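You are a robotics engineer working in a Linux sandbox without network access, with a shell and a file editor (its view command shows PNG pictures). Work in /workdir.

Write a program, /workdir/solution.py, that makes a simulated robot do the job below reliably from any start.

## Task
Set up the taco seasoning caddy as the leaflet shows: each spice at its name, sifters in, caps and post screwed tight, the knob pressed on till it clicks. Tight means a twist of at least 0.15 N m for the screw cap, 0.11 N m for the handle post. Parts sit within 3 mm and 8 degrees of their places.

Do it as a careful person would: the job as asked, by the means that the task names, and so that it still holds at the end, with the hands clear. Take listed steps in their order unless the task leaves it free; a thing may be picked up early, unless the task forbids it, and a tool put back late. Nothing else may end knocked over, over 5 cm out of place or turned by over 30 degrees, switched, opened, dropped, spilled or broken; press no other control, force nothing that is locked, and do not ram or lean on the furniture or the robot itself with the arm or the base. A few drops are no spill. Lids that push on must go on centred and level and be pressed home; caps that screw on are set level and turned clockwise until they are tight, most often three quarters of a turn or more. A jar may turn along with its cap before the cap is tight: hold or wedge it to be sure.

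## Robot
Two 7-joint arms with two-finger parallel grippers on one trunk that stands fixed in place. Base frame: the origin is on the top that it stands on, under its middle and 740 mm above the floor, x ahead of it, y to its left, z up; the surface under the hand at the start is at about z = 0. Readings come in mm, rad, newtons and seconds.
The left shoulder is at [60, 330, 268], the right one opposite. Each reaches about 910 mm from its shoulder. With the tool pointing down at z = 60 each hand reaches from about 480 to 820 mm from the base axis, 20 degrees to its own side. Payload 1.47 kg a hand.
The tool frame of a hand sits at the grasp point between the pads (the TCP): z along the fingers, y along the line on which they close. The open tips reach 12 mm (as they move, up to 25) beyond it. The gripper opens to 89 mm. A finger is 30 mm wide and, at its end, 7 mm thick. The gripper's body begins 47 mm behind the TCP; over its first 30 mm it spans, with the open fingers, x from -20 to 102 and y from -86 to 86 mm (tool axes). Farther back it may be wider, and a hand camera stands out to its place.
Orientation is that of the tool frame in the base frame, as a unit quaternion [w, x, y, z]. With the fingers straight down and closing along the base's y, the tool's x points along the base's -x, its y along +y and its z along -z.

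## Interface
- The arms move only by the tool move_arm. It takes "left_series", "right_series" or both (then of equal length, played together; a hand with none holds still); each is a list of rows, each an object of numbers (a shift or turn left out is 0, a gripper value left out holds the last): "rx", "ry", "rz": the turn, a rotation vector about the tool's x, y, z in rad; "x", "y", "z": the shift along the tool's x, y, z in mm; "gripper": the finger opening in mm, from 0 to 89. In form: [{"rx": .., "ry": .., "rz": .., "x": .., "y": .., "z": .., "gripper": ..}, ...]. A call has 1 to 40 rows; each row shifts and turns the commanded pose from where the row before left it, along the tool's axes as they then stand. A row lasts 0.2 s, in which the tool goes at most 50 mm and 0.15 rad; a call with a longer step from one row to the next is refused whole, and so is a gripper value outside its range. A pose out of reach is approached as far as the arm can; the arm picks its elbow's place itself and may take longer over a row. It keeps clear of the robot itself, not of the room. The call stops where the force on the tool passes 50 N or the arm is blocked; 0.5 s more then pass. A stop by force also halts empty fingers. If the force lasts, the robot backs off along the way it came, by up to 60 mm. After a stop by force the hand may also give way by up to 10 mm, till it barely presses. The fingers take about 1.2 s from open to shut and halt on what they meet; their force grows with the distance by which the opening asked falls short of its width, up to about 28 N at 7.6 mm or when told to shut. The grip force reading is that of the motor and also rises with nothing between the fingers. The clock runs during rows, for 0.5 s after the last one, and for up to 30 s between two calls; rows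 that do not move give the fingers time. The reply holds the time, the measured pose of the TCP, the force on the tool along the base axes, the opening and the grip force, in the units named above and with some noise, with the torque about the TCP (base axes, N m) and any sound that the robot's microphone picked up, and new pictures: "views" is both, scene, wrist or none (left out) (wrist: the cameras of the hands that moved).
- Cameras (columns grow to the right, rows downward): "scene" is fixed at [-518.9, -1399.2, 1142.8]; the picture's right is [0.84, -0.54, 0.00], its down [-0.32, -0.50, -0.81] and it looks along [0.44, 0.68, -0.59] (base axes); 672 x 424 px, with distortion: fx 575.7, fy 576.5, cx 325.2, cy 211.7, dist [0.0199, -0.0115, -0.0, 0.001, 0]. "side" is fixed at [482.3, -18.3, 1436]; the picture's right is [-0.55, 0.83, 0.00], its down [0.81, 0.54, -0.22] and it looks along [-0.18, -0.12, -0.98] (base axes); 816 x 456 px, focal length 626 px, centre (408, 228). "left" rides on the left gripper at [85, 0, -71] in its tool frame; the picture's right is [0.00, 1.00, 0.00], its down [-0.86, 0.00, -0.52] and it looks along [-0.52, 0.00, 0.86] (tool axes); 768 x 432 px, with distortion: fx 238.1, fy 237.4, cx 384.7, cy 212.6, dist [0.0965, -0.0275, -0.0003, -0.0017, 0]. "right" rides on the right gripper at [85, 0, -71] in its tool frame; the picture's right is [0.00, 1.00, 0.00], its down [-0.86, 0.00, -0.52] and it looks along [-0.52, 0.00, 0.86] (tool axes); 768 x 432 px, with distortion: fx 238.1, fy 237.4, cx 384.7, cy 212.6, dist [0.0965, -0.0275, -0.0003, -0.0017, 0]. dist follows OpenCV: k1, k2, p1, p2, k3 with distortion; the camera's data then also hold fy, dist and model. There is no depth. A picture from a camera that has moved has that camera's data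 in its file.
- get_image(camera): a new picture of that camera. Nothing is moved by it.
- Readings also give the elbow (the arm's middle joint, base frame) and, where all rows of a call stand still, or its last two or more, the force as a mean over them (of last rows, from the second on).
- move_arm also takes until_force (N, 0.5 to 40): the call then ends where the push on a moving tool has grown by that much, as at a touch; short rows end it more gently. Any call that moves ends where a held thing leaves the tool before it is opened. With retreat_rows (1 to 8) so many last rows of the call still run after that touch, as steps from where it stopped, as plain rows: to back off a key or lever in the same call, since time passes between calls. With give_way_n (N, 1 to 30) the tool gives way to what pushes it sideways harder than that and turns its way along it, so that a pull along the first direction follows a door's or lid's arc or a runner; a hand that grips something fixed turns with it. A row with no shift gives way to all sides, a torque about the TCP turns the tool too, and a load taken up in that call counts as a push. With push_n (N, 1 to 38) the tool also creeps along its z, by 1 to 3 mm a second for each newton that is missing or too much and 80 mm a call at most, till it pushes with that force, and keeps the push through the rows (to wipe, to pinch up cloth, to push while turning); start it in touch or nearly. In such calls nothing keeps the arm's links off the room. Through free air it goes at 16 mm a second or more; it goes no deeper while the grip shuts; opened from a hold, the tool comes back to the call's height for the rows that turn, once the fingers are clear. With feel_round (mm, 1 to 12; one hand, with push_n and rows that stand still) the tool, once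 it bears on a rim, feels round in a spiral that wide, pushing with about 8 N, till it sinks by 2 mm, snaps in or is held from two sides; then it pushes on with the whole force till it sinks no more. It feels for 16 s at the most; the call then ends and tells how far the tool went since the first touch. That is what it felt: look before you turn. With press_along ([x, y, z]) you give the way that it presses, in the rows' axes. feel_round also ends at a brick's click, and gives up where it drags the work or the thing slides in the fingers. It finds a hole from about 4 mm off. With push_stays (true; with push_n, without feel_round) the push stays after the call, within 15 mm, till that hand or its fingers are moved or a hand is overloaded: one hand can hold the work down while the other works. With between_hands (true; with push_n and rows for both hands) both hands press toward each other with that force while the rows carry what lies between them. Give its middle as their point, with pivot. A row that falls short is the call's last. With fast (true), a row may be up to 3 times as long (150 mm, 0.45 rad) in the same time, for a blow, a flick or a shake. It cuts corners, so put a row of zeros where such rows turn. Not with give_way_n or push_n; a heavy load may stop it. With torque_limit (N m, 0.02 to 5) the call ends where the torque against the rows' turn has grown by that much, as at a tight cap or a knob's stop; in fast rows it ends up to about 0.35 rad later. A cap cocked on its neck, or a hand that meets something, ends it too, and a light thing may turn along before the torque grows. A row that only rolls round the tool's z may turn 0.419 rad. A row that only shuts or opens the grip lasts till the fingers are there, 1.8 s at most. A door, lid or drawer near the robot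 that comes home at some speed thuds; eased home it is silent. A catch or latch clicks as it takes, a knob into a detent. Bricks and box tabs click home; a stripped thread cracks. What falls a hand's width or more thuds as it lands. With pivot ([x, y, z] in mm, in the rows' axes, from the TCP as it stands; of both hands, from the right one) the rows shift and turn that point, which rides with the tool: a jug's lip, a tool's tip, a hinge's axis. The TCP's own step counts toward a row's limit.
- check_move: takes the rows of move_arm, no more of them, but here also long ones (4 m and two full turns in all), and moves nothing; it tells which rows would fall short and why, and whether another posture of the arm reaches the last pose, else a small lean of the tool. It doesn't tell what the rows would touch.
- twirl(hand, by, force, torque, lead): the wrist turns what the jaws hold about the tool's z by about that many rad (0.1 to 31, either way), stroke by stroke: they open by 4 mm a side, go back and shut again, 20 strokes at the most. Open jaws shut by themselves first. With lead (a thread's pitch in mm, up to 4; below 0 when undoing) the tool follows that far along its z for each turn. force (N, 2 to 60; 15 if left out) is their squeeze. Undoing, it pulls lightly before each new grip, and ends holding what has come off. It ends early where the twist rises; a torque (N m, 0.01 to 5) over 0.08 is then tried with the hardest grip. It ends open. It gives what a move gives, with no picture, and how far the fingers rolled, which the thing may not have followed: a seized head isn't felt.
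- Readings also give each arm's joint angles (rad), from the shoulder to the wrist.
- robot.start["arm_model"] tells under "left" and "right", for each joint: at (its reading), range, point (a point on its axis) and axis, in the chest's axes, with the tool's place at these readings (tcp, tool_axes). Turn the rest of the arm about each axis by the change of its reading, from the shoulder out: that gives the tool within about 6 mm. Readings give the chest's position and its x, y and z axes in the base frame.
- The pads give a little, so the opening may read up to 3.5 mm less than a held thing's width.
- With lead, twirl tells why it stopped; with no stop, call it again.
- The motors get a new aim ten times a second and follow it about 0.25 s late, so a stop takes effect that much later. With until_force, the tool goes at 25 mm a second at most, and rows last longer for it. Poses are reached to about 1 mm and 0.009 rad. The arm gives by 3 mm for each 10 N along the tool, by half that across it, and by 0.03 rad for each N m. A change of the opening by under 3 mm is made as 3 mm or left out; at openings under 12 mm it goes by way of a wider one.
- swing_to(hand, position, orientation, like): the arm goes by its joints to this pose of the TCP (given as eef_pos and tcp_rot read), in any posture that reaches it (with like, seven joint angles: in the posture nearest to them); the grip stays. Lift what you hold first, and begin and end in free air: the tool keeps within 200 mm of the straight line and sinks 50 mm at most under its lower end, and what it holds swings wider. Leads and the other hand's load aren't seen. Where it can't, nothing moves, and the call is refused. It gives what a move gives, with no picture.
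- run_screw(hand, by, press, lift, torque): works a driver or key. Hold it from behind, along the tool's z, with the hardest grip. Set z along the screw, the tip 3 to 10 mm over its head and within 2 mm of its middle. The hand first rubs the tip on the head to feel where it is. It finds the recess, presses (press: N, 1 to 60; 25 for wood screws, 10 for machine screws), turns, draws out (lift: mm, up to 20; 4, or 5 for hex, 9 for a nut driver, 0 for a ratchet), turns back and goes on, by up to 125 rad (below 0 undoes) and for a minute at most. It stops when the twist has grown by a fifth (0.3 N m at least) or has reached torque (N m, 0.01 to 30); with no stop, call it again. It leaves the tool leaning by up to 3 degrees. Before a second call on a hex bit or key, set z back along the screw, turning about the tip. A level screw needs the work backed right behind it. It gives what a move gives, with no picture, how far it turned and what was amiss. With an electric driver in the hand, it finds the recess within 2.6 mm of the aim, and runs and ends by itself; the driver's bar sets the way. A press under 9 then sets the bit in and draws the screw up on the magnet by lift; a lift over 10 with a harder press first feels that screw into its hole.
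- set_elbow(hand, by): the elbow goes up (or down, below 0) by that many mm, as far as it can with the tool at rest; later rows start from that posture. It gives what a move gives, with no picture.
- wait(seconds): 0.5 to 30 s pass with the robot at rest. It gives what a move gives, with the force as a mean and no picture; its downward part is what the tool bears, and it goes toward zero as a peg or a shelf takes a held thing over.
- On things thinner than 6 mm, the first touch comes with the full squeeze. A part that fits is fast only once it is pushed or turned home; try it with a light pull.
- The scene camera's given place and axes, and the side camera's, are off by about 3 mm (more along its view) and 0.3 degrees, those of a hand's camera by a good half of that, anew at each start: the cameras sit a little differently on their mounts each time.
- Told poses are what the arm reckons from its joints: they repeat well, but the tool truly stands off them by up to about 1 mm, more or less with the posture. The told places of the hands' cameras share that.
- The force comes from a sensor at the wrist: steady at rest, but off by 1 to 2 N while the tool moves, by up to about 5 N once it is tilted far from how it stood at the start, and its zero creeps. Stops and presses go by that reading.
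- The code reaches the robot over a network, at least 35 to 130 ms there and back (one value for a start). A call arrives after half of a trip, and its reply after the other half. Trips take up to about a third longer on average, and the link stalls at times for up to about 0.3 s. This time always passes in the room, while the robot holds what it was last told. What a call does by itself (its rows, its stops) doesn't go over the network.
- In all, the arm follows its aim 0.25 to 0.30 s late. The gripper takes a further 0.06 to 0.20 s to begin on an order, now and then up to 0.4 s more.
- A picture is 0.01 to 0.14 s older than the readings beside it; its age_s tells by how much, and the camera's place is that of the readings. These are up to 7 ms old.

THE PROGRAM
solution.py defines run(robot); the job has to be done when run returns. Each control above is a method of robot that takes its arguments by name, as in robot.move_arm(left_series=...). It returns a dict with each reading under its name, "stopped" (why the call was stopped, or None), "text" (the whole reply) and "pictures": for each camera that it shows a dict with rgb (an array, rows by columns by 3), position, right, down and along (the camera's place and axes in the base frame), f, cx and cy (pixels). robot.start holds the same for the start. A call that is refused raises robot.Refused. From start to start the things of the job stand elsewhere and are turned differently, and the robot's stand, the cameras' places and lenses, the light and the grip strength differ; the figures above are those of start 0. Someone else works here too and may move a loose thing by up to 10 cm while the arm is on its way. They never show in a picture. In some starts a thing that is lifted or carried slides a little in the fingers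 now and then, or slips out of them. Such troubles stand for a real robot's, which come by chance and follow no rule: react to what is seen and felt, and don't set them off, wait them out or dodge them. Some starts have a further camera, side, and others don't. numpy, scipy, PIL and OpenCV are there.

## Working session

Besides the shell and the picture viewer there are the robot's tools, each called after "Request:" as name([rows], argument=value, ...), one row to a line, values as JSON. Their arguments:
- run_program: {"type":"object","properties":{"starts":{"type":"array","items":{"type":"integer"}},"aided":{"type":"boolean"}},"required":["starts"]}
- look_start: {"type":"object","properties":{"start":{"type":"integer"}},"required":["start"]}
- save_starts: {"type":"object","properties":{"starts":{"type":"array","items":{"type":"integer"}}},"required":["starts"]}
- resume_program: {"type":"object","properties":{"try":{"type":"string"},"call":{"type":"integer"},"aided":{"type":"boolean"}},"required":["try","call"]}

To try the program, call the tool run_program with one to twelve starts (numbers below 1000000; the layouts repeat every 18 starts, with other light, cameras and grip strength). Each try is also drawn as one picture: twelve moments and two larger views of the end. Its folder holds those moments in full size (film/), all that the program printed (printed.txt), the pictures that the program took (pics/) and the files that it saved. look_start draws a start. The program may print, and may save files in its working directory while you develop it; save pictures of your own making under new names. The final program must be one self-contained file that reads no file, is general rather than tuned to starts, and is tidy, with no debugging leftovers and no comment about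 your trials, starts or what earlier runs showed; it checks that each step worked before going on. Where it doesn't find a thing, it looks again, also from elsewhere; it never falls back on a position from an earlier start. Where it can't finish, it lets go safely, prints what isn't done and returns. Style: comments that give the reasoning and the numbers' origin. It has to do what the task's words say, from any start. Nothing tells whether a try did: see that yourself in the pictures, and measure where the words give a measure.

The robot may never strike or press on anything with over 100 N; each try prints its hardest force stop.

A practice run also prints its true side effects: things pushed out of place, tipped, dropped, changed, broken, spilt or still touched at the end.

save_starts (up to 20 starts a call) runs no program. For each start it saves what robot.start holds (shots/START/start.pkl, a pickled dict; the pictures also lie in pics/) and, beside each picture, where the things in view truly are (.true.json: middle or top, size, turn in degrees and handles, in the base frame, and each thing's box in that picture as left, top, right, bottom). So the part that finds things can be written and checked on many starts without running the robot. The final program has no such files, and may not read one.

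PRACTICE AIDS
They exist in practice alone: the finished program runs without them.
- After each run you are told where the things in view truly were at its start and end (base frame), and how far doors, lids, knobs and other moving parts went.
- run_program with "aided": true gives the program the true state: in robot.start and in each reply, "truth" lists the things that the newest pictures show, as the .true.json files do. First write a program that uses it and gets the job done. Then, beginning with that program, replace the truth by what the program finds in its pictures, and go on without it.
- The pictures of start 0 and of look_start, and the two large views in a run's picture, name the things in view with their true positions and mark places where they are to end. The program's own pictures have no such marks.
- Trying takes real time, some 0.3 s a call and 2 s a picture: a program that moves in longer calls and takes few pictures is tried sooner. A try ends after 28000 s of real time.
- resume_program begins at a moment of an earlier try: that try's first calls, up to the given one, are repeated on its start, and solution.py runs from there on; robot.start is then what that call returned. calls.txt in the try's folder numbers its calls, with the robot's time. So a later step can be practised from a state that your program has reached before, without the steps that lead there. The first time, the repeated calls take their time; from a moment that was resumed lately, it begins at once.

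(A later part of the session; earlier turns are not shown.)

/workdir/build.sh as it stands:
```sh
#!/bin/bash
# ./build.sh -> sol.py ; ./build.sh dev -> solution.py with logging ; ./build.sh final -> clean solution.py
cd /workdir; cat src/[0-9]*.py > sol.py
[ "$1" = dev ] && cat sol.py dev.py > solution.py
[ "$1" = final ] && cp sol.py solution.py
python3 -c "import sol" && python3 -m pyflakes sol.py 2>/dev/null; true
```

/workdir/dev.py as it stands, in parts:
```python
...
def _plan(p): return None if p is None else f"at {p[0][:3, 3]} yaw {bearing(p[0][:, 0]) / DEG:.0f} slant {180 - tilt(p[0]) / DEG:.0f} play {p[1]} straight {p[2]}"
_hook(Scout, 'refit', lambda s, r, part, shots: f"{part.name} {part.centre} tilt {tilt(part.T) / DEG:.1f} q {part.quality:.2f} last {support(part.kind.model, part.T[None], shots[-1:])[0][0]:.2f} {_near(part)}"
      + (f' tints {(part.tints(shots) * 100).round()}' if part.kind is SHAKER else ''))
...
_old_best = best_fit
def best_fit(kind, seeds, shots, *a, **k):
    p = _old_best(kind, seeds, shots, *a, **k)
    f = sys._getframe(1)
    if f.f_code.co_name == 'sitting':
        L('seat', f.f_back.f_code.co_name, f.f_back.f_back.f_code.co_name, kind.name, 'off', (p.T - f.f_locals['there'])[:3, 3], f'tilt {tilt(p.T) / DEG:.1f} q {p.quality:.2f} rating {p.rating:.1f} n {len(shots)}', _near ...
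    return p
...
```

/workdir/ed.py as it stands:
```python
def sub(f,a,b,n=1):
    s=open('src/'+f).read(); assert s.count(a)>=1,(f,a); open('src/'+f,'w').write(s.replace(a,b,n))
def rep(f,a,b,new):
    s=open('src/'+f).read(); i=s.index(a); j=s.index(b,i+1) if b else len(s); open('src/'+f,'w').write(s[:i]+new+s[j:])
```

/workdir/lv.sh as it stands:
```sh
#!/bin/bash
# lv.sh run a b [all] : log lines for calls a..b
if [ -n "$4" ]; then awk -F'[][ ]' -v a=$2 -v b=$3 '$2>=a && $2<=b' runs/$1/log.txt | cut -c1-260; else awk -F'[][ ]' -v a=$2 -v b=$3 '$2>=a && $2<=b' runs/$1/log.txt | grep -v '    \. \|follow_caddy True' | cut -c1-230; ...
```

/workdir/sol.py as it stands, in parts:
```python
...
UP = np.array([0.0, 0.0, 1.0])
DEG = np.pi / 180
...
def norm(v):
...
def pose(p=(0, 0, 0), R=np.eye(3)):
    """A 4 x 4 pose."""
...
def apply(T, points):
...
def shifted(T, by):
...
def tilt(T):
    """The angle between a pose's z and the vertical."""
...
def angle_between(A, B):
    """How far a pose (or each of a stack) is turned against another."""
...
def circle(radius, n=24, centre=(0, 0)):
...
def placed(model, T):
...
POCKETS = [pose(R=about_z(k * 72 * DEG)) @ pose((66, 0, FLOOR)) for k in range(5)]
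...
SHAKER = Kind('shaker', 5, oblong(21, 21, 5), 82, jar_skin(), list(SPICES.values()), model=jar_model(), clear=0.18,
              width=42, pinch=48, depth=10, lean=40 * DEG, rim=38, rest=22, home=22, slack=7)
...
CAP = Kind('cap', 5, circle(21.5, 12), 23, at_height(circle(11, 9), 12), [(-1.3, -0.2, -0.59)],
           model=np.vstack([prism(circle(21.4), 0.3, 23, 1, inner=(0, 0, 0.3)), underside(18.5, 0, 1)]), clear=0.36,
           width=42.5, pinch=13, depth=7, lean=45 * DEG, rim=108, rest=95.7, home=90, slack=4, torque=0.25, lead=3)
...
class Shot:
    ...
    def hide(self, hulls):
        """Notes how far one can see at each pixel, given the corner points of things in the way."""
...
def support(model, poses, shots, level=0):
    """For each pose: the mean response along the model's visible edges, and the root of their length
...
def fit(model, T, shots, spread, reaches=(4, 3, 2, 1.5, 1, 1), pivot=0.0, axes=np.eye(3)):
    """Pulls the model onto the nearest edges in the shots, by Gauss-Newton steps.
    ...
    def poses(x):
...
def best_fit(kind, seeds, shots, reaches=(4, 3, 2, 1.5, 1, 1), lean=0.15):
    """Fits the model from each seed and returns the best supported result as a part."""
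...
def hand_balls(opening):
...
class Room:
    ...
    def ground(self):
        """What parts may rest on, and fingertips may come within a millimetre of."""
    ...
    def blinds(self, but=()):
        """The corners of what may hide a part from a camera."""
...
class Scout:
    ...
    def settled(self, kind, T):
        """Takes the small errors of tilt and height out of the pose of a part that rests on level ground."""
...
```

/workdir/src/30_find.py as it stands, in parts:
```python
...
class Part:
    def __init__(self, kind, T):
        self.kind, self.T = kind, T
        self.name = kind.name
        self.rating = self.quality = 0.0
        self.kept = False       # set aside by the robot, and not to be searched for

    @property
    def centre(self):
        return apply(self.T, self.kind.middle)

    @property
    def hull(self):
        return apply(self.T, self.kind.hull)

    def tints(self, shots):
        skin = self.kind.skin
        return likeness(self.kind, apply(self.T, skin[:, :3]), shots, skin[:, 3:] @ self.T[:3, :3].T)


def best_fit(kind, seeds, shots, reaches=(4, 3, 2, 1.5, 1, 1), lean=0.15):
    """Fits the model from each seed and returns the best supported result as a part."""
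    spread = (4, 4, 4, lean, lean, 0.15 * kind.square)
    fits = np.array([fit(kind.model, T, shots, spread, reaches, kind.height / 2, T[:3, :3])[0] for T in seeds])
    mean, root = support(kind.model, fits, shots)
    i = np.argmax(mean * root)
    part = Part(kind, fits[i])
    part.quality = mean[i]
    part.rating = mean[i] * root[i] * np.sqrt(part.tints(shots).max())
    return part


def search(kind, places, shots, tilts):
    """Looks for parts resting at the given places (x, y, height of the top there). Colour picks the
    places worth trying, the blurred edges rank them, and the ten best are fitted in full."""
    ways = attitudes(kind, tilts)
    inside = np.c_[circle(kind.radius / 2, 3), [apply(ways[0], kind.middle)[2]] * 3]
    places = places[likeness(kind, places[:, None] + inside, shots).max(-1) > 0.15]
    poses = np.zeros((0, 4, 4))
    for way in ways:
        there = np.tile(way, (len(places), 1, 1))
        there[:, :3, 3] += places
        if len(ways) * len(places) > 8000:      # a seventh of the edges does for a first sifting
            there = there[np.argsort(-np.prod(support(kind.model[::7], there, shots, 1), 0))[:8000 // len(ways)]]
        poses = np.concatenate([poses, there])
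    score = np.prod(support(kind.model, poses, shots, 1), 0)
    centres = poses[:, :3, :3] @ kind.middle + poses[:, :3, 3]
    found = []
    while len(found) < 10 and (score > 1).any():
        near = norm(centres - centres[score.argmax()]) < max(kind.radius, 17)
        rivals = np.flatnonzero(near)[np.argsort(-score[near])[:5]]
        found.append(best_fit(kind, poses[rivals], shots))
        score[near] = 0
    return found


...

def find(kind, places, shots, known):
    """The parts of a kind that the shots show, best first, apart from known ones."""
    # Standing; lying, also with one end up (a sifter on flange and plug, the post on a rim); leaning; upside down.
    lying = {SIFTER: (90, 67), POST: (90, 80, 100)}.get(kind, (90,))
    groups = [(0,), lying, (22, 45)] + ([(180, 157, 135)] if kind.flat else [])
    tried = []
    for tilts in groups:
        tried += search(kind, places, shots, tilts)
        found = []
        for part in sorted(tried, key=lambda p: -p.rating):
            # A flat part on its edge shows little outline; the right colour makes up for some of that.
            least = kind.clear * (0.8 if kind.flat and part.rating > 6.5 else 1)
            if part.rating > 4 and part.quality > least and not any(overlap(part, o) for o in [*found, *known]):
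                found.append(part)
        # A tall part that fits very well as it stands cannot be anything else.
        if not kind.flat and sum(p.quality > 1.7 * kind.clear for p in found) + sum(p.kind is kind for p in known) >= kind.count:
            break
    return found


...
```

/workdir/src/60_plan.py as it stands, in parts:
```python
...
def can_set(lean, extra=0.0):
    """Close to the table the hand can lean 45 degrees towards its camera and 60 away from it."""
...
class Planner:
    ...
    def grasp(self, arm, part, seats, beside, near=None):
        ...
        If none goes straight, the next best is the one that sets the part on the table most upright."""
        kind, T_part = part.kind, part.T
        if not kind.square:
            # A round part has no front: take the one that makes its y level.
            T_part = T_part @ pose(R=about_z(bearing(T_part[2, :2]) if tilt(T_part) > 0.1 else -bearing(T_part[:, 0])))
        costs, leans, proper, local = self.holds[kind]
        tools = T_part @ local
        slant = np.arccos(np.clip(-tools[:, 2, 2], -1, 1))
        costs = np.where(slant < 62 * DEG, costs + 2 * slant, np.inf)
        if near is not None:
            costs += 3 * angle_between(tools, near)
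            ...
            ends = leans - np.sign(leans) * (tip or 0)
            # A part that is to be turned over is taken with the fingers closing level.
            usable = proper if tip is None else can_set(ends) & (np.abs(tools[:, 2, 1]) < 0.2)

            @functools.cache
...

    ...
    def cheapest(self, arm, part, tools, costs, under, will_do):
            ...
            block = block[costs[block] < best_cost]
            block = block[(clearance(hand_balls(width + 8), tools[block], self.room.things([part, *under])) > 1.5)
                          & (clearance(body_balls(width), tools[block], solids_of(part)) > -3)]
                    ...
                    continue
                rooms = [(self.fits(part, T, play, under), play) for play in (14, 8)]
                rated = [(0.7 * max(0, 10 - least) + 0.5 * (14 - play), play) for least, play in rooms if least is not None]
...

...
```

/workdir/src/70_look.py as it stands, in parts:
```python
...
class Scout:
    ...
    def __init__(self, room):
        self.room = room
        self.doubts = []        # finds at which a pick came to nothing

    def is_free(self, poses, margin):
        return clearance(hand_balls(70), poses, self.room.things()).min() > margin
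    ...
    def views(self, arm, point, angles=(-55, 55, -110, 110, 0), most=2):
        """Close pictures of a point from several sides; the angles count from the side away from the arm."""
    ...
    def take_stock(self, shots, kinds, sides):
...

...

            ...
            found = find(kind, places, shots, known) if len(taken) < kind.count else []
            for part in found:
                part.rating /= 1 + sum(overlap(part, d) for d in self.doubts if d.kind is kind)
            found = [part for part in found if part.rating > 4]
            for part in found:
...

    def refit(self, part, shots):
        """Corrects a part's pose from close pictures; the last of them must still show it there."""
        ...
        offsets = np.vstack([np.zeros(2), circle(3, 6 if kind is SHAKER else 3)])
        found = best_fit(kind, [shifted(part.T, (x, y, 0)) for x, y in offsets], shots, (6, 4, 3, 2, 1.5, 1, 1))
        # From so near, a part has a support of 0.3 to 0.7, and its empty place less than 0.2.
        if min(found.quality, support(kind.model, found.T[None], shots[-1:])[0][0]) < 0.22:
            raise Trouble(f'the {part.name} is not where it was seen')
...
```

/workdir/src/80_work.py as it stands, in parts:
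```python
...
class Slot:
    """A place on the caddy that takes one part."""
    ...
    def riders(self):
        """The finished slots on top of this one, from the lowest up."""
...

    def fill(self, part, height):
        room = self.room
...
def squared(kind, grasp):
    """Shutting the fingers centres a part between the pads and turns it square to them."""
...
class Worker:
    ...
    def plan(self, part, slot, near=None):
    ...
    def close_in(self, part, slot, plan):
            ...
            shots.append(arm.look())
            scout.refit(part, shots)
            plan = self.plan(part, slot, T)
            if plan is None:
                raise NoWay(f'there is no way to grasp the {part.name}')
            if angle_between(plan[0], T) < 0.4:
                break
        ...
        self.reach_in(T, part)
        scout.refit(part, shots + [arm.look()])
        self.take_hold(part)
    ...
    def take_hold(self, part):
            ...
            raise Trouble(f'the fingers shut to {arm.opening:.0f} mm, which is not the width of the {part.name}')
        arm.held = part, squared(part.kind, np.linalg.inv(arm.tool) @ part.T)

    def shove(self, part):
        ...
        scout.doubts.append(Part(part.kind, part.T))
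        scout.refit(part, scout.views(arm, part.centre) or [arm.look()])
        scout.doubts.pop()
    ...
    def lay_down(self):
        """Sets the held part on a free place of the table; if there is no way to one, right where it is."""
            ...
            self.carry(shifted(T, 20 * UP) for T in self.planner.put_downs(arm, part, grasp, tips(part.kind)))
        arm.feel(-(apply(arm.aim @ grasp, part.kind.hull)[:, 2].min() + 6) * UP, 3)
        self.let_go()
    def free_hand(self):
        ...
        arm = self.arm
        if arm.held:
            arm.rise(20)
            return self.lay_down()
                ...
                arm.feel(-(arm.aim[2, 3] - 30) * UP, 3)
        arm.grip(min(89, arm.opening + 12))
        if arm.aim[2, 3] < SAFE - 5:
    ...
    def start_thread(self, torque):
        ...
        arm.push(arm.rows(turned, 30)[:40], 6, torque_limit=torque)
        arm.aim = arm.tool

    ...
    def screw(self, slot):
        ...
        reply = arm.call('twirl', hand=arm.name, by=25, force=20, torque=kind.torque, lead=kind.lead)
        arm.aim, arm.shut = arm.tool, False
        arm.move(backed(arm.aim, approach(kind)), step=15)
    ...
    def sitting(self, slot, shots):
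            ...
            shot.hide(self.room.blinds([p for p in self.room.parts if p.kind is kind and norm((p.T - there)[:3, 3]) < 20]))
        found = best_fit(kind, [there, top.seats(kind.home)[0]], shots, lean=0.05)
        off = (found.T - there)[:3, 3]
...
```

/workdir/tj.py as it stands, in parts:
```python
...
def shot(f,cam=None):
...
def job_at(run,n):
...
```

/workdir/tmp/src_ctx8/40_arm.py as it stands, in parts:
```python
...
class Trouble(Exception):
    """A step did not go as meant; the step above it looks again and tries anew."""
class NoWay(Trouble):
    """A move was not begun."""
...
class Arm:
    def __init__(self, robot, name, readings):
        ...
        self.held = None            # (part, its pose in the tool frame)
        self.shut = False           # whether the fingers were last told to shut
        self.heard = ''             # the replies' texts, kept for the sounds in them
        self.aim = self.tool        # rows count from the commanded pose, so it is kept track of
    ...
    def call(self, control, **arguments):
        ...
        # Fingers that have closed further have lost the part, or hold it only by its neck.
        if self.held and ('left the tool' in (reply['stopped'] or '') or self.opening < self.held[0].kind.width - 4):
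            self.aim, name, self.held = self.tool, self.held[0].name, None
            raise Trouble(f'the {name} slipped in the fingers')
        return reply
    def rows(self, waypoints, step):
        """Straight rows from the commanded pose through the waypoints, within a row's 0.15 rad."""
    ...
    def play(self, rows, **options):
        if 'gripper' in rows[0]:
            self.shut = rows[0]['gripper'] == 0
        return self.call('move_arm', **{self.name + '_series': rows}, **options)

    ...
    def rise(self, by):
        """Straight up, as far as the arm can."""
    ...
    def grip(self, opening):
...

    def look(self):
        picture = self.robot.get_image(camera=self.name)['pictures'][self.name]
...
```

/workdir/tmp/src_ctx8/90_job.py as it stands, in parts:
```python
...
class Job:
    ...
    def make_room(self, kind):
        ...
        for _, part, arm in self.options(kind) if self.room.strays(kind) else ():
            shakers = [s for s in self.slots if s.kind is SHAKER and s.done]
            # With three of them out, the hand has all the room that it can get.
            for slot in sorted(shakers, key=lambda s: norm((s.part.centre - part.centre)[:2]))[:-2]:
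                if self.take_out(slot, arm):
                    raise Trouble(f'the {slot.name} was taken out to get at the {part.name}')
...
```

View /workdir/tmp/v.png

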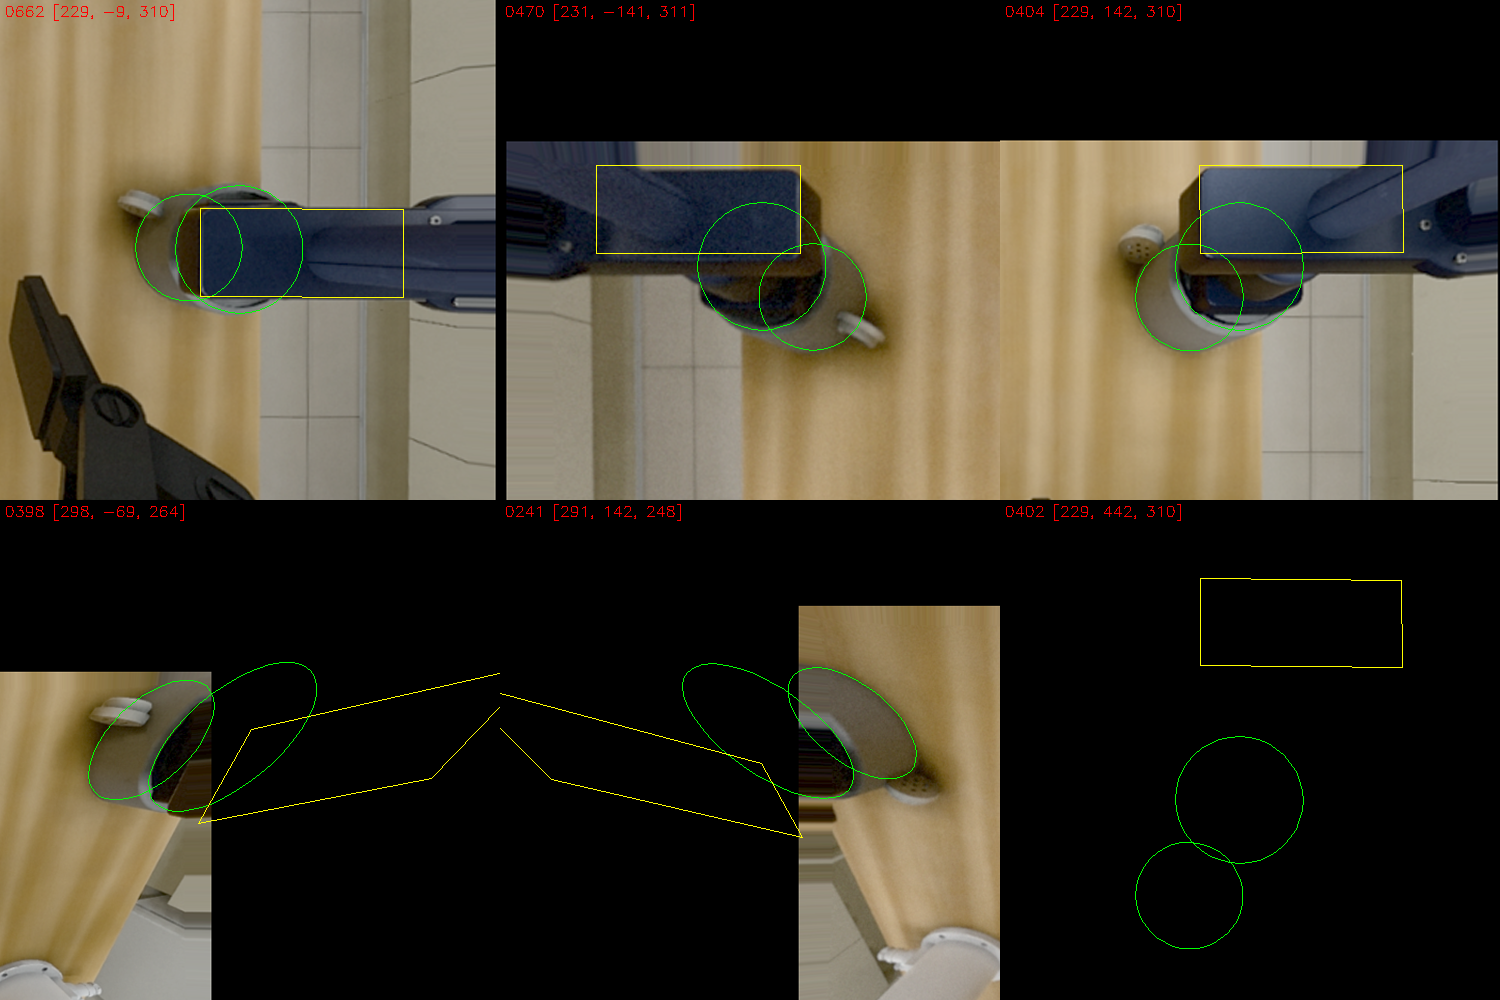

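```bash
cd /workdir; ./lv.sh 021_start3003 744 750 all | cut -c1-200; cat > t52.py <<'EOF'
from tj import *
job,p=job_at('runs/021_start3003',749); room=job.room
fs=[f for f in sorted(glob.glob('runs/021_start3003/s[0-9]*.pkl')) if 744<int(f[-8:-4])<=749]; shots=[shot(f) for f in fs]
part=[q for q in room.parts if q.name=='CUMIN'][0]
for s in shots: s.hide(room.blinds([part]))
print([support(SHAKER.model,part.T[None],[s]) for s in shots])
f=best_fit(SHAKER,[part.T],shots); print(f.quality,f.centre-part.centre,[support(SHAKER.model,f.T[None],[s]) for s in shots])
Image.fromarray(np.vstack([s.rgb for s in shots])).save('tmp/v.png')
EOF
python3 t52.py
```

```text
[744 1476s] take_stock knob[325,177,40]/92/r7. (8.4s)
[744 1476s] choose NONE 
[744 1476s] shove knob None 
[744 1476s] shove knob None 
[745 1488s]    . l swing   [299.6, 580.3, 240.1] F [0.4, -0.7, -1.2] w 32.4 j3,7 [-0.024, -0.276] 
[746 1492s]    . r swing   [393.9, 51.4, 194.8] F [0.0, 0.2, 0.5] w 55.6 j3,7 [0.037, -2.328] 
[748 1494s]    . r move_ 5  [364.3, 123.5, 151.1] F [0.4, 0.1, 0.5] w 49.6 j3,7 [0.106, -2.239] 
[749 1494s] TROUBLE in refit the CUMIN is not where it was seen
[750 1495s]    . r move_ 1  [364.3, 123.4, 151.2] F [0.4, 0.1, 0.6] w 61.6 j3,7 [0.106, -2.238] 
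[(array([0.2143936]), array([22.74338578])), (array([0.10330962]), array([14.52460313]))]
0.20954865594124147 [ 2.41137344 -1.33512879  5.1267722 ] [(array([0.19999178]), array([23.04153672])), (array([0.20580597]), array([14.74402717]))]
```

View /workdir/tmp/v.png

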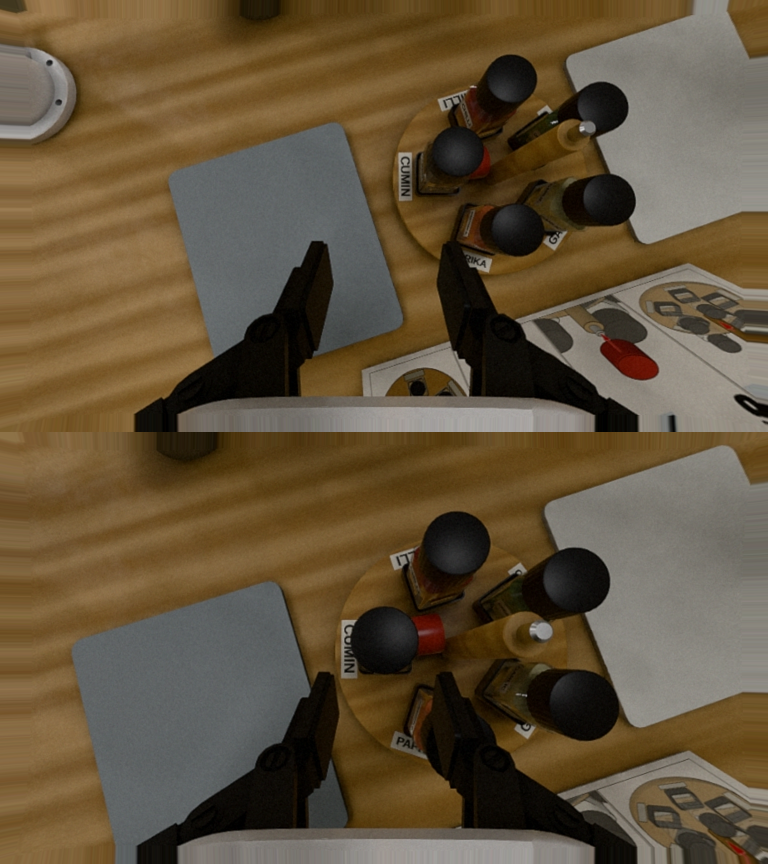

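```bash
cd /workdir; cat > t52.py <<'EOF'
from tj import *
for a,b,name in ((744,749,'CUMIN'),(770,774,'CHILLI'),(770,777,'CHILLI'),(807,812,'PAPRIKA'),(807,815,'PAPRIKA')):
    job,p=job_at('runs/021_start3003',b); room=job.room
    fs=[f for f in sorted(glob.glob('runs/021_start3003/s[0-9]*.pkl')) if a<int(f[-8:-4])<=b]; shots=[shot(f) for f in fs]
    part=[q for q in room.parts if q.name==name][0]; tr=[t for s in shots for t in s.truth if name.lower() in t['name']][0]['centre']
    for s in shots: s.hide(room.blinds([part]))
    cap=placed(CAP.model,pose((0,0,68))); m0=SHAKER.model
    for nm,model in (('cap',cap),('both',np.vstack([m0[m0[:,2]<57],cap]))):
        SHAKER.model=model
        f=best_fit(SHAKER,[shifted(part.T,(x,y,0)) for x,y in circle(3,5)],shots,(6,4,3,2,1.5,1,1)); T=job.scout.settled(SHAKER,f.T)
        print(name,nm,round(f.quality,2),apply(T,SHAKER.middle)-tr,'tilt',round(tilt(f.T)/DEG,1),'spin',round(angle_between(T,part.T)/DEG,1),[round(support(model,f.T[None],[s])[0][0],2) for s in shots])
        SHAKER.model=m0
EOF
python3 t52.py
```

```text
CUMIN cap 0.44 [ 0.57010227 -0.49155593  0.00015113] tilt 1.9 spin 0.7 [np.float64(0.38), np.float64(0.45)]
CUMIN both 0.35 [ 1.88370188 -1.38483464  0.00118898] tilt 3.7 spin 0.4 [np.float64(0.35), np.float64(0.34)]
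CHILLI cap 0.38 [-1.56895654  1.76259854  0.00024992] tilt 2.2 spin 1.6 [np.float64(0.43), np.float64(0.29)]
CHILLI both 0.47 [-0.82757376 -0.25530591  0.00002821] tilt 1.1 spin 1.6 [np.float64(0.44), np.float64(0.48)]
CHILLI cap 0.42 [-1.24326312  0.13510445  0.00003094] tilt 1.2 spin 2.5 [np.float64(0.42), np.float64(0.25), np.float64(0.48)]
CHILLI both 0.51 [-0.87458393 -0.076489    0.00001089] tilt 0.8 spin 0.0 [np.float64(0.42), np.float64(0.48), np.float64(0.57)]
PAPRIKA cap 0.49 [0.20305964 1.12726708 0.00000593] tilt 0.6 spin 1.6 [np.float64(0.54), np.float64(0.39)]
PAPRIKA both 0.49 [-0.10684154  0.34637043  0.00003218] tilt 1.1 spin 0.5 [np.float64(0.49), np.float64(0.48)]
PAPRIKA cap 0.46 [0.00932132 0.28161717 0.00002218] tilt 1.0 spin 6.7 [np.float64(0.53), np.float64(0.37), np.float64(0.41)]
PAPRIKA both 0.5 [0.1460145  0.33021831 0.0000271 ] tilt 1.1 spin 0.4 [np.float64(0.48), np.float64(0.46), np.float64(0.5)]
```

```bash
cd /workdir; cat > e1.py <<'EOF'
from ed import *
# A: a part that still hangs in the fingers is carried to a free place
sub('40_arm.py', """        self.shut = False           # whether the fingers were last told to shut
""", """        self.pinched = 0.0          # the opening when it was taken
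        self.slipped = None         # the same pair, after a slip
""")
sub('40_arm.py', "self.opening < self.held[0].kind.width - 4):\n            self.aim, name, self.held = self.tool, self.held[0].name, None\n            raise Trouble(f'the {name} slipped in the fingers')",
 "self.opening < self.pinched - 4):\n            self.aim, self.slipped, self.held = self.tool, self.held, None\n            raise Trouble(f'the {self.slipped[0].name} slipped in the fingers')")
sub('40_arm.py', """        if 'gripper' in rows[0]:
            self.shut = rows[0]['gripper'] == 0
""", "")
sub('40_arm.py', """    def look(self):""", """    def hold(self, part, grasp):
        self.held, self.pinched = (part, grasp), self.opening

    def look(self):""")
sub('80_work.py', "arm.held = part, squared(part.kind, np.linalg.inv(arm.tool) @ part.T)", "arm.hold(part, squared(part.kind, np.linalg.inv(arm.tool) @ part.T))")
sub('80_work.py', "arm.aim, arm.shut = arm.tool, False", "arm.aim = arm.tool")
sub('80_work.py', "[:, 2].min() + 6) * UP, 3)", "[:, 2].min() + 30) * UP, 3)")
rep('80_work.py', "        if arm.held:\n            arm.rise(20)", "        arm.grip(min(89", """        if arm.slipped:
            (part, grasp), arm.slipped = arm.slipped, None
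            arm.grip(0)
            # It may still hang in the fingers, askew or by its neck, and up to 25 mm lower than before.
            if arm.opening > 6:
                arm.hold(part, shifted(grasp, 25 * UP))
        if arm.held:
            arm.rise(20)
            return self.lay_down()
""")
# B, E
rep('90_job.py', "            shakers = [s for s in self.slots if s.kind is SHAKER and s.done]", "                if self.take_out", """            shakers = [s for s in self.slots if s.kind is SHAKER and s.part]
            for slot in sorted(shakers, key=lambda s: norm((s.part.centre - part.centre)[:2])):
""")
# C
sub('30_find.py', '''def best_fit(kind, seeds, shots, reaches=(4, 3, 2, 1.5, 1, 1), lean=0.15):
    """Fits the model from each seed and returns the best supported result as a part."""
    spread = (4, 4, 4, lean, lean, 0.15 * kind.square)
    fits = np.array([fit(kind.model, T, shots, spread, reaches, kind.height / 2, T[:3, :3])[0] for T in seeds])
    mean, root = support(kind.model, fits, shots)''', '''def best_fit(kind, model, seeds, shots, reaches=(4, 3, 2, 1.5, 1, 1), lean=0.15):
    """Fits the model from each seed and returns the best supported result as a part."""
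    spread = (4, 4, 4, lean, lean, 0.15 * kind.square)
    fits = np.array([fit(model, T, shots, spread, reaches, kind.height / 2, T[:3, :3])[0] for T in seeds])
    mean, root = support(model, fits, shots)''')
sub('30_find.py', "best_fit(kind, poses[rivals], shots)", "best_fit(kind, kind.model, poses[rivals], shots)")
sub('80_work.py', "best_fit(kind, [there,", "best_fit(kind, kind.model, [there,")
sub('70_look.py', "def refit(self, part, shots):", "def refit(self, part, model, shots):")
sub('70_look.py', "best_fit(kind, [shifted(part.T", "best_fit(kind, model, [shifted(part.T")
sub('70_look.py', "support(kind.model, found.T[None], shots[-1:])", "support(model, found.T[None], shots[-1:])")
sub('80_work.py', "scout.refit(part, shots)\n", "scout.refit(part, slot.model, shots)\n")
sub('80_work.py', "scout.refit(part, shots + [arm.look()])", "scout.refit(part, slot.model, shots + [arm.look()])")
sub('80_work.py', "scout.refit(part, scout.views(", "scout.refit(part, part.kind.model, scout.views(")
sub('80_work.py', '''    def fill(self, part, height):''', '''    @property
    def model(self):
        """How this slot's part looks; a sifter or cap that is on a shaker hides its mouth and its spice."""
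        model = self.kind.model
        if not self.riders:
            return model
        top = self.riders[-1].kind
        return np.vstack([model[model[:, 2] < 57], placed(top.model, pose((top.home - self.kind.home) * UP))])

    def fill(self, part, height):''')
# D
sub('70_look.py', """        self.doubts = []        # finds at which a pick came to nothing
""", """        self.doubts = []        # finds at which a pick came to nothing
        self.hemmed = []        # parts that, seen from close by, had no room for a grasp
""")
sub('70_look.py', """            for part in found:
                part.rating /= 1 + sum(""", """            for part in found:
                part.T = next((p.T for p in self.hemmed if p.kind is kind and lie_alike(p, part)), part.T)
                part.rating /= 1 + sum(""")
sub('30_find.py', '''def find(kind, places''', '''def lie_alike(a, b):
    """Whether two finds differ by no more than a far picture's error."""
    return norm(a.centre - b.centre) < 5 and a.T[:3, 2] @ b.T[:3, 2] > np.cos(12 * DEG)


def find(kind, places''')
sub('80_work.py', """            if plan is None:
                raise NoWay(f'there is no way to grasp""", """            if plan is None:
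                scout.hemmed.append(Part(kind, part.T))
                raise NoWay(f'there is no way to grasp""")
sub('60_plan.py', "hand_balls(width + 8), tools[block]", "hand_balls(width + 4), tools[block]")
sub('60_plan.py', "for play in (14, 8)]", "for play in (14, 8, 4)]")
EOF
python3 e1.py; python3 - <<'EOF'
s=open('/workdir/dev.py').read()
s=s.replace("lambda s, r, part, shots: f\"{part.name} {part.centre} tilt {tilt(part.T) / DEG:.1f} q {part.quality:.2f} last {support(part.kind.model,","lambda s, r, part, model, shots: f\"{part.name} {part.centre} tilt {tilt(part.T) / DEG:.1f} q {part.quality:.2f} last {support(model,")
s=s.replace("def best_fit(kind, seeds, shots, *a, **k):\n    p = _old_best(kind, seeds, shots, *a, **k)","def best_fit(kind, model, seeds, shots, *a, **k):\n    p = _old_best(kind, model, seeds, shots, *a, **k)")
open('/workdir/dev.py','w').write(s)
EOF
./build.sh; cat t31.py; cat > t53.py <<'EOF'
from fake import *
job,p=job_at('runs/021_start3010',214); room=job.room
part=[q for q in room.parts if q.name=='OREGANO'][0]
fs=[f for f in sorted(glob.glob('runs/021_start3010/s[0-9]*.pkl')) if 210<int(f[-8:-4])<=214]; job.scout.refit(part,SHAKER.model,[shot(f) for f in fs])
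print(part.T.round(2))
k=np.argmin([norm(apply(room.caddy@P,(0,0,0))[:2]-(325,162)) for P in POCKETS]); slot=Slot(room,SHAKER,'OREGANO',POCKETS[k])
def show():
    for arm in job.arms:
        t=time.time(); pl=job.workers[arm].plan(part,slot); print(arm.name,pl and (pl[0][:3,3].round(),round(180-tilt(pl[0])/DEG),pl[1:]),round(time.time()-t,1))
show()
room.parts=[q for q in room.parts if q.name!='GARLIC']; show()
room.parts=[q for q in room.parts if q.name!='PAPRIKA']; show()
room.parts=[part]; show()
EOF
python3 t53.py
```

```text
# Monte Carlo: a part fallen in among the shakers
from fake import *
rng=np.random.default_rng(int(sys.argv[1])); N=int(sys.argv[2]); kinds=[KD[k] for k in sys.argv[3].split(',')]
for it in range(N):
    run=rng.choice(['016_start0','016_start3','016_start8','016_start5','016_start7'])
    job,p=job_at('runs/'+run,50); room=job.room; kind=kinds[it%len(kinds)]
    room.parts=[q for q in room.parts if q not in room.mounted]; room.mounted={}
    slots=[]
    for k in range(5):
        a=Slot(room,SHAKER,'j%d'%k,POCKETS[k]); b=Slot(room,SIFTER,'s',POCKETS[k],a); slots+=[a,b,Slot(room,CAP,'c',POCKETS[k],b)]
    a=Slot(room,POST,'p',np.eye(4)); slots+=[a,Slot(room,KNOB,'k',np.eye(4),a)]; job.slots=slots
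    for kk in KINDS:
        ss=[s for s in slots if s.kind is kk]; ps=[q for q in room.parts if q.kind is kk]; rng.shuffle(ss); rng.shuffle(ps)
        ps+=[Part(kk,np.eye(4)) for _ in range(len(ss)-len(ps))]
        for s,q in list(zip(ss,ps))[:-1 if kk is kind else None]: s.fill(q,kk.home); s.done=True
        if kk is kind: slot,part=ss[-1],ps[len(ss)-1]; break
    arm=job.left if kind in (SHAKER,POST) else job.right
    if part not in room.parts: room.parts.append(part)
    while True:
        r,a=rng.uniform(0,105),rng.uniform(0,6.3); xy=room.caddy[:2,3]+r*np.array([np.cos(a),np.sin(a)])
        tl=rng.choice([20,25,30,80,100] if kind is POST else [0,180,90,20,45,160])
        R=about_z(rng.uniform(0,6.3))@turn((0,tl*DEG,0))
        part.T=pose((*xy,22)-R@kind.middle*(1,1,0)-UP*(kind.hull@R[2]).min(),R)
        for up in range(0,17,2):
            pts=held_balls(part,shifted(part.T,up*UP)); pts=np.vstack([pts,np.c_[apply(shifted(part.T,up*UP),np.outer(np.linspace(kind.radius,kind.height-kind.radius,12) if not kind.flat else [kind.height/2],UP)),np.full(1 if kind.flat else 12,min(kind.radius,kind.height/2))]])
            if clearance(pts,np.eye(4),room.things([part]))[0]>-0.5: break
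        else: continue
        part.T=shifted(part.T,up*UP); break
    if os.environ.get('I') and str(it) not in os.environ['I'].split(','): continue
    f=Fake(job); arm.robot=f; arm.look=lambda:None; job.scout.refit=lambda *a:None; job.arm=arm
    w=job.workers[arm]; w.check_hold=lambda s:None; t=time.time(); set_tool(job,arm.name,pointing((300,arm.side*580,240),arm.side*30*DEG),opening=60)
    def feel(shift,force): arm.move(shifted(arm.aim,(-20*UP if arm.held else shift))); return False
    arm.feel=feel; out=[]; ok=False
    op=w.pick
    def pick(p,*a): f.part=p; return op(p,*a)
    w.pick=pick; w.shove=lambda p:None
    for step in range(5):
        try:
            c=job.choose(kind)
            if c:
                if c[2] is not arm: out.append('other arm'); ok=True; break
                st=w.pick(part,slot,c[3]); out.append(f'grasp slant {180-tilt(arm.tool)/DEG:.0f} st {st}'); w.lay_down(); ok=True; break
            job.make_room(kind)
        except Trouble as e:
            out.append(str(e)[4:22])
            if 'taken out' not in str(e): ok='pushed' in str(e); break
    print('OK ' if ok else 'BAD',run[-1],kind.name,f'r{r:.0f} a{a/DEG:.0f} tilt {tl} up {up}',f'{time.time()-t:.0f}s',' | '.join(out),{k:round(float(v),1) for k,v in f.worst.items()},flush=True)
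[[  0.19   0.96   0.19 323.1 ]
 [  0.25   0.14  -0.96 175.9 ]
 [ -0.95   0.23  -0.21  70.43]
 [  0.     0.     0.     1.  ]]
left None 0.0
right None 0.0
left None 0.0
right None 0.0
left None 0.0
right None 0.0
left None 0.0
right None 0.0
```

```bash
cd /workdir; cat > e1.py <<'EOF'
from ed import *
sub('60_plan.py', """            # A part that is to be turned over is taken with the fingers closing level.
            usable = proper if tip is None else can_set(ends) & (np.abs(tools[:, 2, 1]) < 0.2)
""", """            usable = proper if tip is None else can_set(ends)
""")
sub('60_plan.py', """        costs = np.where(slant < 62 * DEG, costs + 2 * slant, np.inf)
""", """        # Fingers that close level are the least likely to tip the part or to push it into the ground.
        costs = np.where(slant < 62 * DEG, costs + 2 * slant + 4 * np.abs(tools[:, 2, 1]), np.inf)
""")
EOF
python3 e1.py; ./build.sh; python3 t53.py | tail -8; (I=1,3,5,7,9,13,16,17,20,21,22,24,26,29,34 timeout 500 python3 t44.py 1 40 jar,post '(0,170)' 2>&1 | cut -c1-200 | tail -22) & (timeout 500 python3 t44.py 5 30 jar,post,sifter,cap,knob '(170,560)' 2>&1 | cut -c1-150 ); wait
```

```text
left (array([329., 123.,  80.]), 44, (14, False)) 0.1
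right (array([329., 123.,  80.]), 44, (14, False)) 0.1
left (array([328., 123.,  84.]), 44, (14, False)) 0.1
right (array([328., 123.,  84.]), 44, (14, False)) 0.2
left (array([329., 123.,  80.]), 44, (14, False)) 0.2
right (array([329., 123.,  80.]), 44, (14, False)) 0.2
left (array([329., 123.,  80.]), 44, (14, False)) 0.1
right (array([329., 123.,  80.]), 44, (14, False)) 0.2
OK  1 5 post lying [167. 306.] axis -98 2s left | L50 sl42 j-0.6 >[568. 235.] t0 j-2.2 | L0 sl0 j-1.1 | {'clear': 2.4}
OK  3 8 post lying [ 136. -180.] axis 29 5s right | L-85 sl16 j-2.4 >[ 609. -436.] t90 j-1.4 | L45 sl45 j0.9 >[ 389. -356.] t0 j-2.1 | L0 sl0 j0.7 | {'clear': 0.9}
OK  5 5 post lying [ 131. -167.] axis -60 4s right | L-45 sl47 j-2.3 >[ 588. -417.] t0 j1.2 | L0 sl0 j0.6 | {'clear': 2.3}
BAD 7 3 post lying [  44. -154.] axis 93 2s stuck
BAD 9 5 post lying [  85. -252.] axis 176 4s stuck
OK  13 5 post lying [ 102. -119.] axis -77 5s right | L-100 sl18 j-0.7 >[ 588. -417.] t90 j-1.4 | L45 sl45 j0.8 >[ 388. -377.] t0 j2.2 | L0 sl0 j0.6 | {'clear': 0.9}
BAD 16 3 shaker lying [  54. -186.] axis -62 10s shove 150 sl25 | shove -15 sl25 | stuck
BAD 17 5 post lying [  5. 208.] axis -76 2s shove -45 sl25 | stuck
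BAD 20 8 shaker lying [   8. -257.] axis 29 3s stuck
OK  21 3 post lying [ 81. 141.] axis 77 4s left | L105 sl21 j2.5 >[575. 322.] t90 j1.7 | L45 sl45 j0.7 >[395. 242.] t0 j1.8 | L0 sl0 j-0.5 | {'clear': 0.9}
BAD 22 8 shaker lying [ 142. -268.] axis -61 2s stuck
BAD 24 8 shaker lying [ 51. 212.] axis 168 3s stuck
BAD 26 0 shaker lying [  87. -236.] axis 141 8s stuck
BAD 29 3 post lying [  45. -187.] axis 104 4s stuck
BAD 34 7 shaker lying [  12. -102.] axis 25 2s right | the hand cannot get over the j3
OK  0 5 shaker lying [550. 265.] axis -55 1s left | L60 sl30 j-0.5 >[588. 215.] t0 j-2.5 | L0 sl0 j0.0 | {'clear': 2.0}
OK  1 8 post lying [297. 208.] axis 114 2s left | L45 sl47 j1.0 >[571. 231.] t0 j2.1 | L0 sl0 j-0.6 | {'clear': 2.3}
OK  2 0 sifter flip [ 176. -588.] axis 31 3s right | L145 sl35 j-0.6 >[ 607. -535.] t85 j-2.3 | L-80 sl5 j1.5 >[ 547. -535.] t40 j0.7 | L0 sl0 j0.1 | 
OK  3 7 cap flip [386. -51.] axis -14 4s right | L145 sl35 j0.8 >[ 558. -286.] t85 j-2.5 | L-85 sl0 j1.5 >[ 498. -286.] t40 j0.6 | L0 sl0 j0.4 | {'cle
OK  4 5 knob flip [ 505. -422.] axis 50 4s right | L145 sl35 j1.0 >[ 568. -437.] t85 j-2.5 | L80 sl5 j-1.1 >[ 608. -397.] t20 j-2.4 | L-5 sl5 j1.3 | {
OK  5 3 shaker lying [366. 235.] axis -108 1s left | L60 sl30 j-0.7 >[575. 322.] t0 j-2.5 | L0 sl0 j1.4 | {'clear': 10.6}
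OK  6 8 post lying [356. 225.] axis 7 2s left | L50 sl40 j0.2 >[571. 231.] t0 j2.2 | L0 sl0 j-1.1 | {'clear': 8.8}
OK  7 5 sifter lying [177. -56.] axis -49 3s right | L65 sl29 j0.6 >[ 588. -417.] t20 j-2.3 | L0 sl0 j1.4 | {'clear': 2.2, 'lost': 1.0}
OK  8 3 cap flip [ 553. -361.] axis 87 3s right | L140 sl40 j0.8 >[ 589. -316.] t85 j-2.5 | L-65 sl25 j2.3 >[ 529. -316.] t20 j0.7 | L0 sl0 j-0.8 | {'
OK  9 3 knob lying [342. 184.] axis 56 1s left | L-30 sl61 j-2.5 | {'clear': 1.8}
OK  10 5 shaker lying [391. 207.] axis 94 3s left | L-110 sl20 j-0.7 >[408. 115.] t90 j-1.6 | L50 sl40 j0.4 >[568. 235.] t0 j-2.4 | L0 sl0 j-1.2 | {'c
OK  11 8 post lying [560. 302.] axis -115 2s left | L50 sl40 j-0.9 >[571. 231.] t0 j-2.2 | L0 sl0 j-0.6 | {'clear': 5.2}
OK  12 3 sifter flip [ 194. -387.] axis -65 3s right | L145 sl35 j0.4 >[ 589. -336.] t85 j-2.5 | L-65 sl25 j2.3 >[ 549. -296.] t20 j0.7 | L0 sl0 j0.6 
OK  13 3 cap lying [ 361. -212.] axis 94 2s right | L80 sl18 j-1.2 >[ 569. -336.] t20 j-2.5 | L0 sl0 j-1.6 | {'clear': 3.1}
OK  14 5 knob lying [ 373. -229.] axis -94 1s right | L-40 sl52 j-2.4 | {'clear': 1.8}
OK  15 5 shaker lying [479. 306.] axis -30 2s left | L60 sl30 j-0.3 >[568. 235.] t0 j-2.5 | L0 sl0 j1.6 | {'clear': 4.0}
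OK  16 8 post lying [536. 236.] axis -59 3s left | L90 sl0 j-0.8 >[591. 211.] t90 j1.9 | L45 sl45 j0.9 >[391. 131.] t0 j1.8 | L0 sl0 j-0.2 | {'clear':
OK  17 7 sifter lying [ 395. -312.] axis 107 1s right | L-40 sl52 j2.3 | {'clear': 7.4}
OK  18 5 cap lying [ 392. -523.] axis -97 2s right | L45 sl45 j0.5 | {'clear': 6.6}
OK  19 0 knob up [194. -29.] axis 0 1s left | L0 sl0 j1.5 | {'clear': 7.3}
OK  20 0 shaker lying [380.  81.] axis 42 2s left | L-100 sl10 j-1.4 >[408.  14.] t90 j-1.8 | L45 sl45 j0.5 >[568. 134.] t0 j-2.2 | L0 sl0 j-1.0 | {'c
OK  21 0 post lying [174. -92.] axis 164 4s left | L-95 sl5 j1.0 >[568. 134.] t90 j0.7 | L50 sl40 j-1.0 >[388.  34.] t0 j-2.3 | L0 sl0 j-0.1 | {'clear
OK  22 7 sifter up [ 198. -367.] axis 0 2s right | L-25 sl25 j0.0 | {'clear': 2.7}
OK  23 5 cap flip [ 529. -411.] axis 92 3s right | L140 sl40 j0.7 >[ 588. -417.] t85 j-2.4 | L-85 sl0 j1.6 >[ 528. -397.] t40 j0.6 | L0 sl0 j1.2 | {'c
OK  24 3 knob flip [452. -88.] axis -158 3s right | L-130 sl50 j-2.5 >[ 569. -336.] t85 j0.8 | L70 sl15 j-0.5 >[ 529. -296.] t20 j-2.5 | L0 sl0 j-0.2 
OK  25 8 shaker lying [185.  -9.] axis -124 2s left | L60 sl30 j-0.5 >[571. 231.] t0 j-2.5 | L0 sl0 j-1.2 | {'clear': -0.6}
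OK  26 7 post lying [507. 382.] axis 53 2s left | L60 sl33 j0.2 >[518. 384.] t0 j2.5 | L0 sl0 j-0.9 | {'clear': 1.8}
OK  27 5 sifter flip [300.  31.] axis 87 4s shove 180 sl25 | right | L145 sl35 j-0.1 >[ 588. -417.] t85 j-2.5 | L-85 sl0 j1.6 >[ 548. -377.] t40 j0.7 
OK  28 3 cap up [192. 147.] axis 0 1s right | L0 sl0 j0.3 | {'clear': 8.1}
OK  29 5 knob lying [ 552. -343.] axis -138 2s right | L-35 sl60 j-2.0 | {'clear': 1.4}
```

```bash
cd /workdir && ls && wc -l src/*.py && cat build.sh && ls runs | tail -20
```

```text
base.py
build.sh
dev.py
devexp.py
e1.py
ed.py
exp.py
fake.py
fit0.py
geo.py
kin.py
lg.sh
lv.sh
mont.py
pics
pk.py
runs
shots
sol.py
solution.py
src
start0
summ.py
summ.txt
t0.py
t1.py
t10.py
t11.py
t12.py
t13.py
t14.py
t15.py
t16.py
t17.py
t18.py
t19.py
t2.py
t20.py
t21.py
t22.py
t23.py
t24.py
t25.py
t26.py
t27.py
t28.py
t29.py
t3.py
t30.py
t31.py
t32.py
t33.py
t34.py
t35.py
t36.py
t37.py
t38.py
t39.py
t4.py
t40.py
t41.py
t42.py
t43.py
t44.py
t45.py
t46.py
t47.py
t48.py
t49.py
t5.py
t50.py
t51.py
t52.py
t53.py
t6.py
t7.py
t8.py
t9.py
tj.py
tl.py
tmp
   95 src/00_head.py
   36 src/10_edges.py
   98 src/15_models.py
  200 src/20_shot.py
  187 src/30_find.py
  197 src/40_arm.py
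  131 src/50_room.py
  291 src/60_plan.py
  200 src/70_look.py
  346 src/80_work.py
  190 src/90_job.py
 1971 total
#!/bin/bash
# ./build.sh -> sol.py ; ./build.sh dev -> solution.py with logging ; ./build.sh final -> clean solution.py
cd /workdir; cat src/[0-9]*.py > sol.py
[ "$1" = dev ] && cat sol.py dev.py > solution.py
[ "$1" = final ] && cp sol.py solution.py
python3 -c "import sol" && python3 -m pyflakes sol.py 2>/dev/null; true
019_start20
019_start2003
019_start2004
019_start2008
019_start2013
019_start27
020_start27
020_start3001
020_start3003
020_start3005
020_start3008
020_start3010
020_start3013
021_start190
021_start191
021_start192
021_start194
021_start196
021_start3003
021_start3010
```

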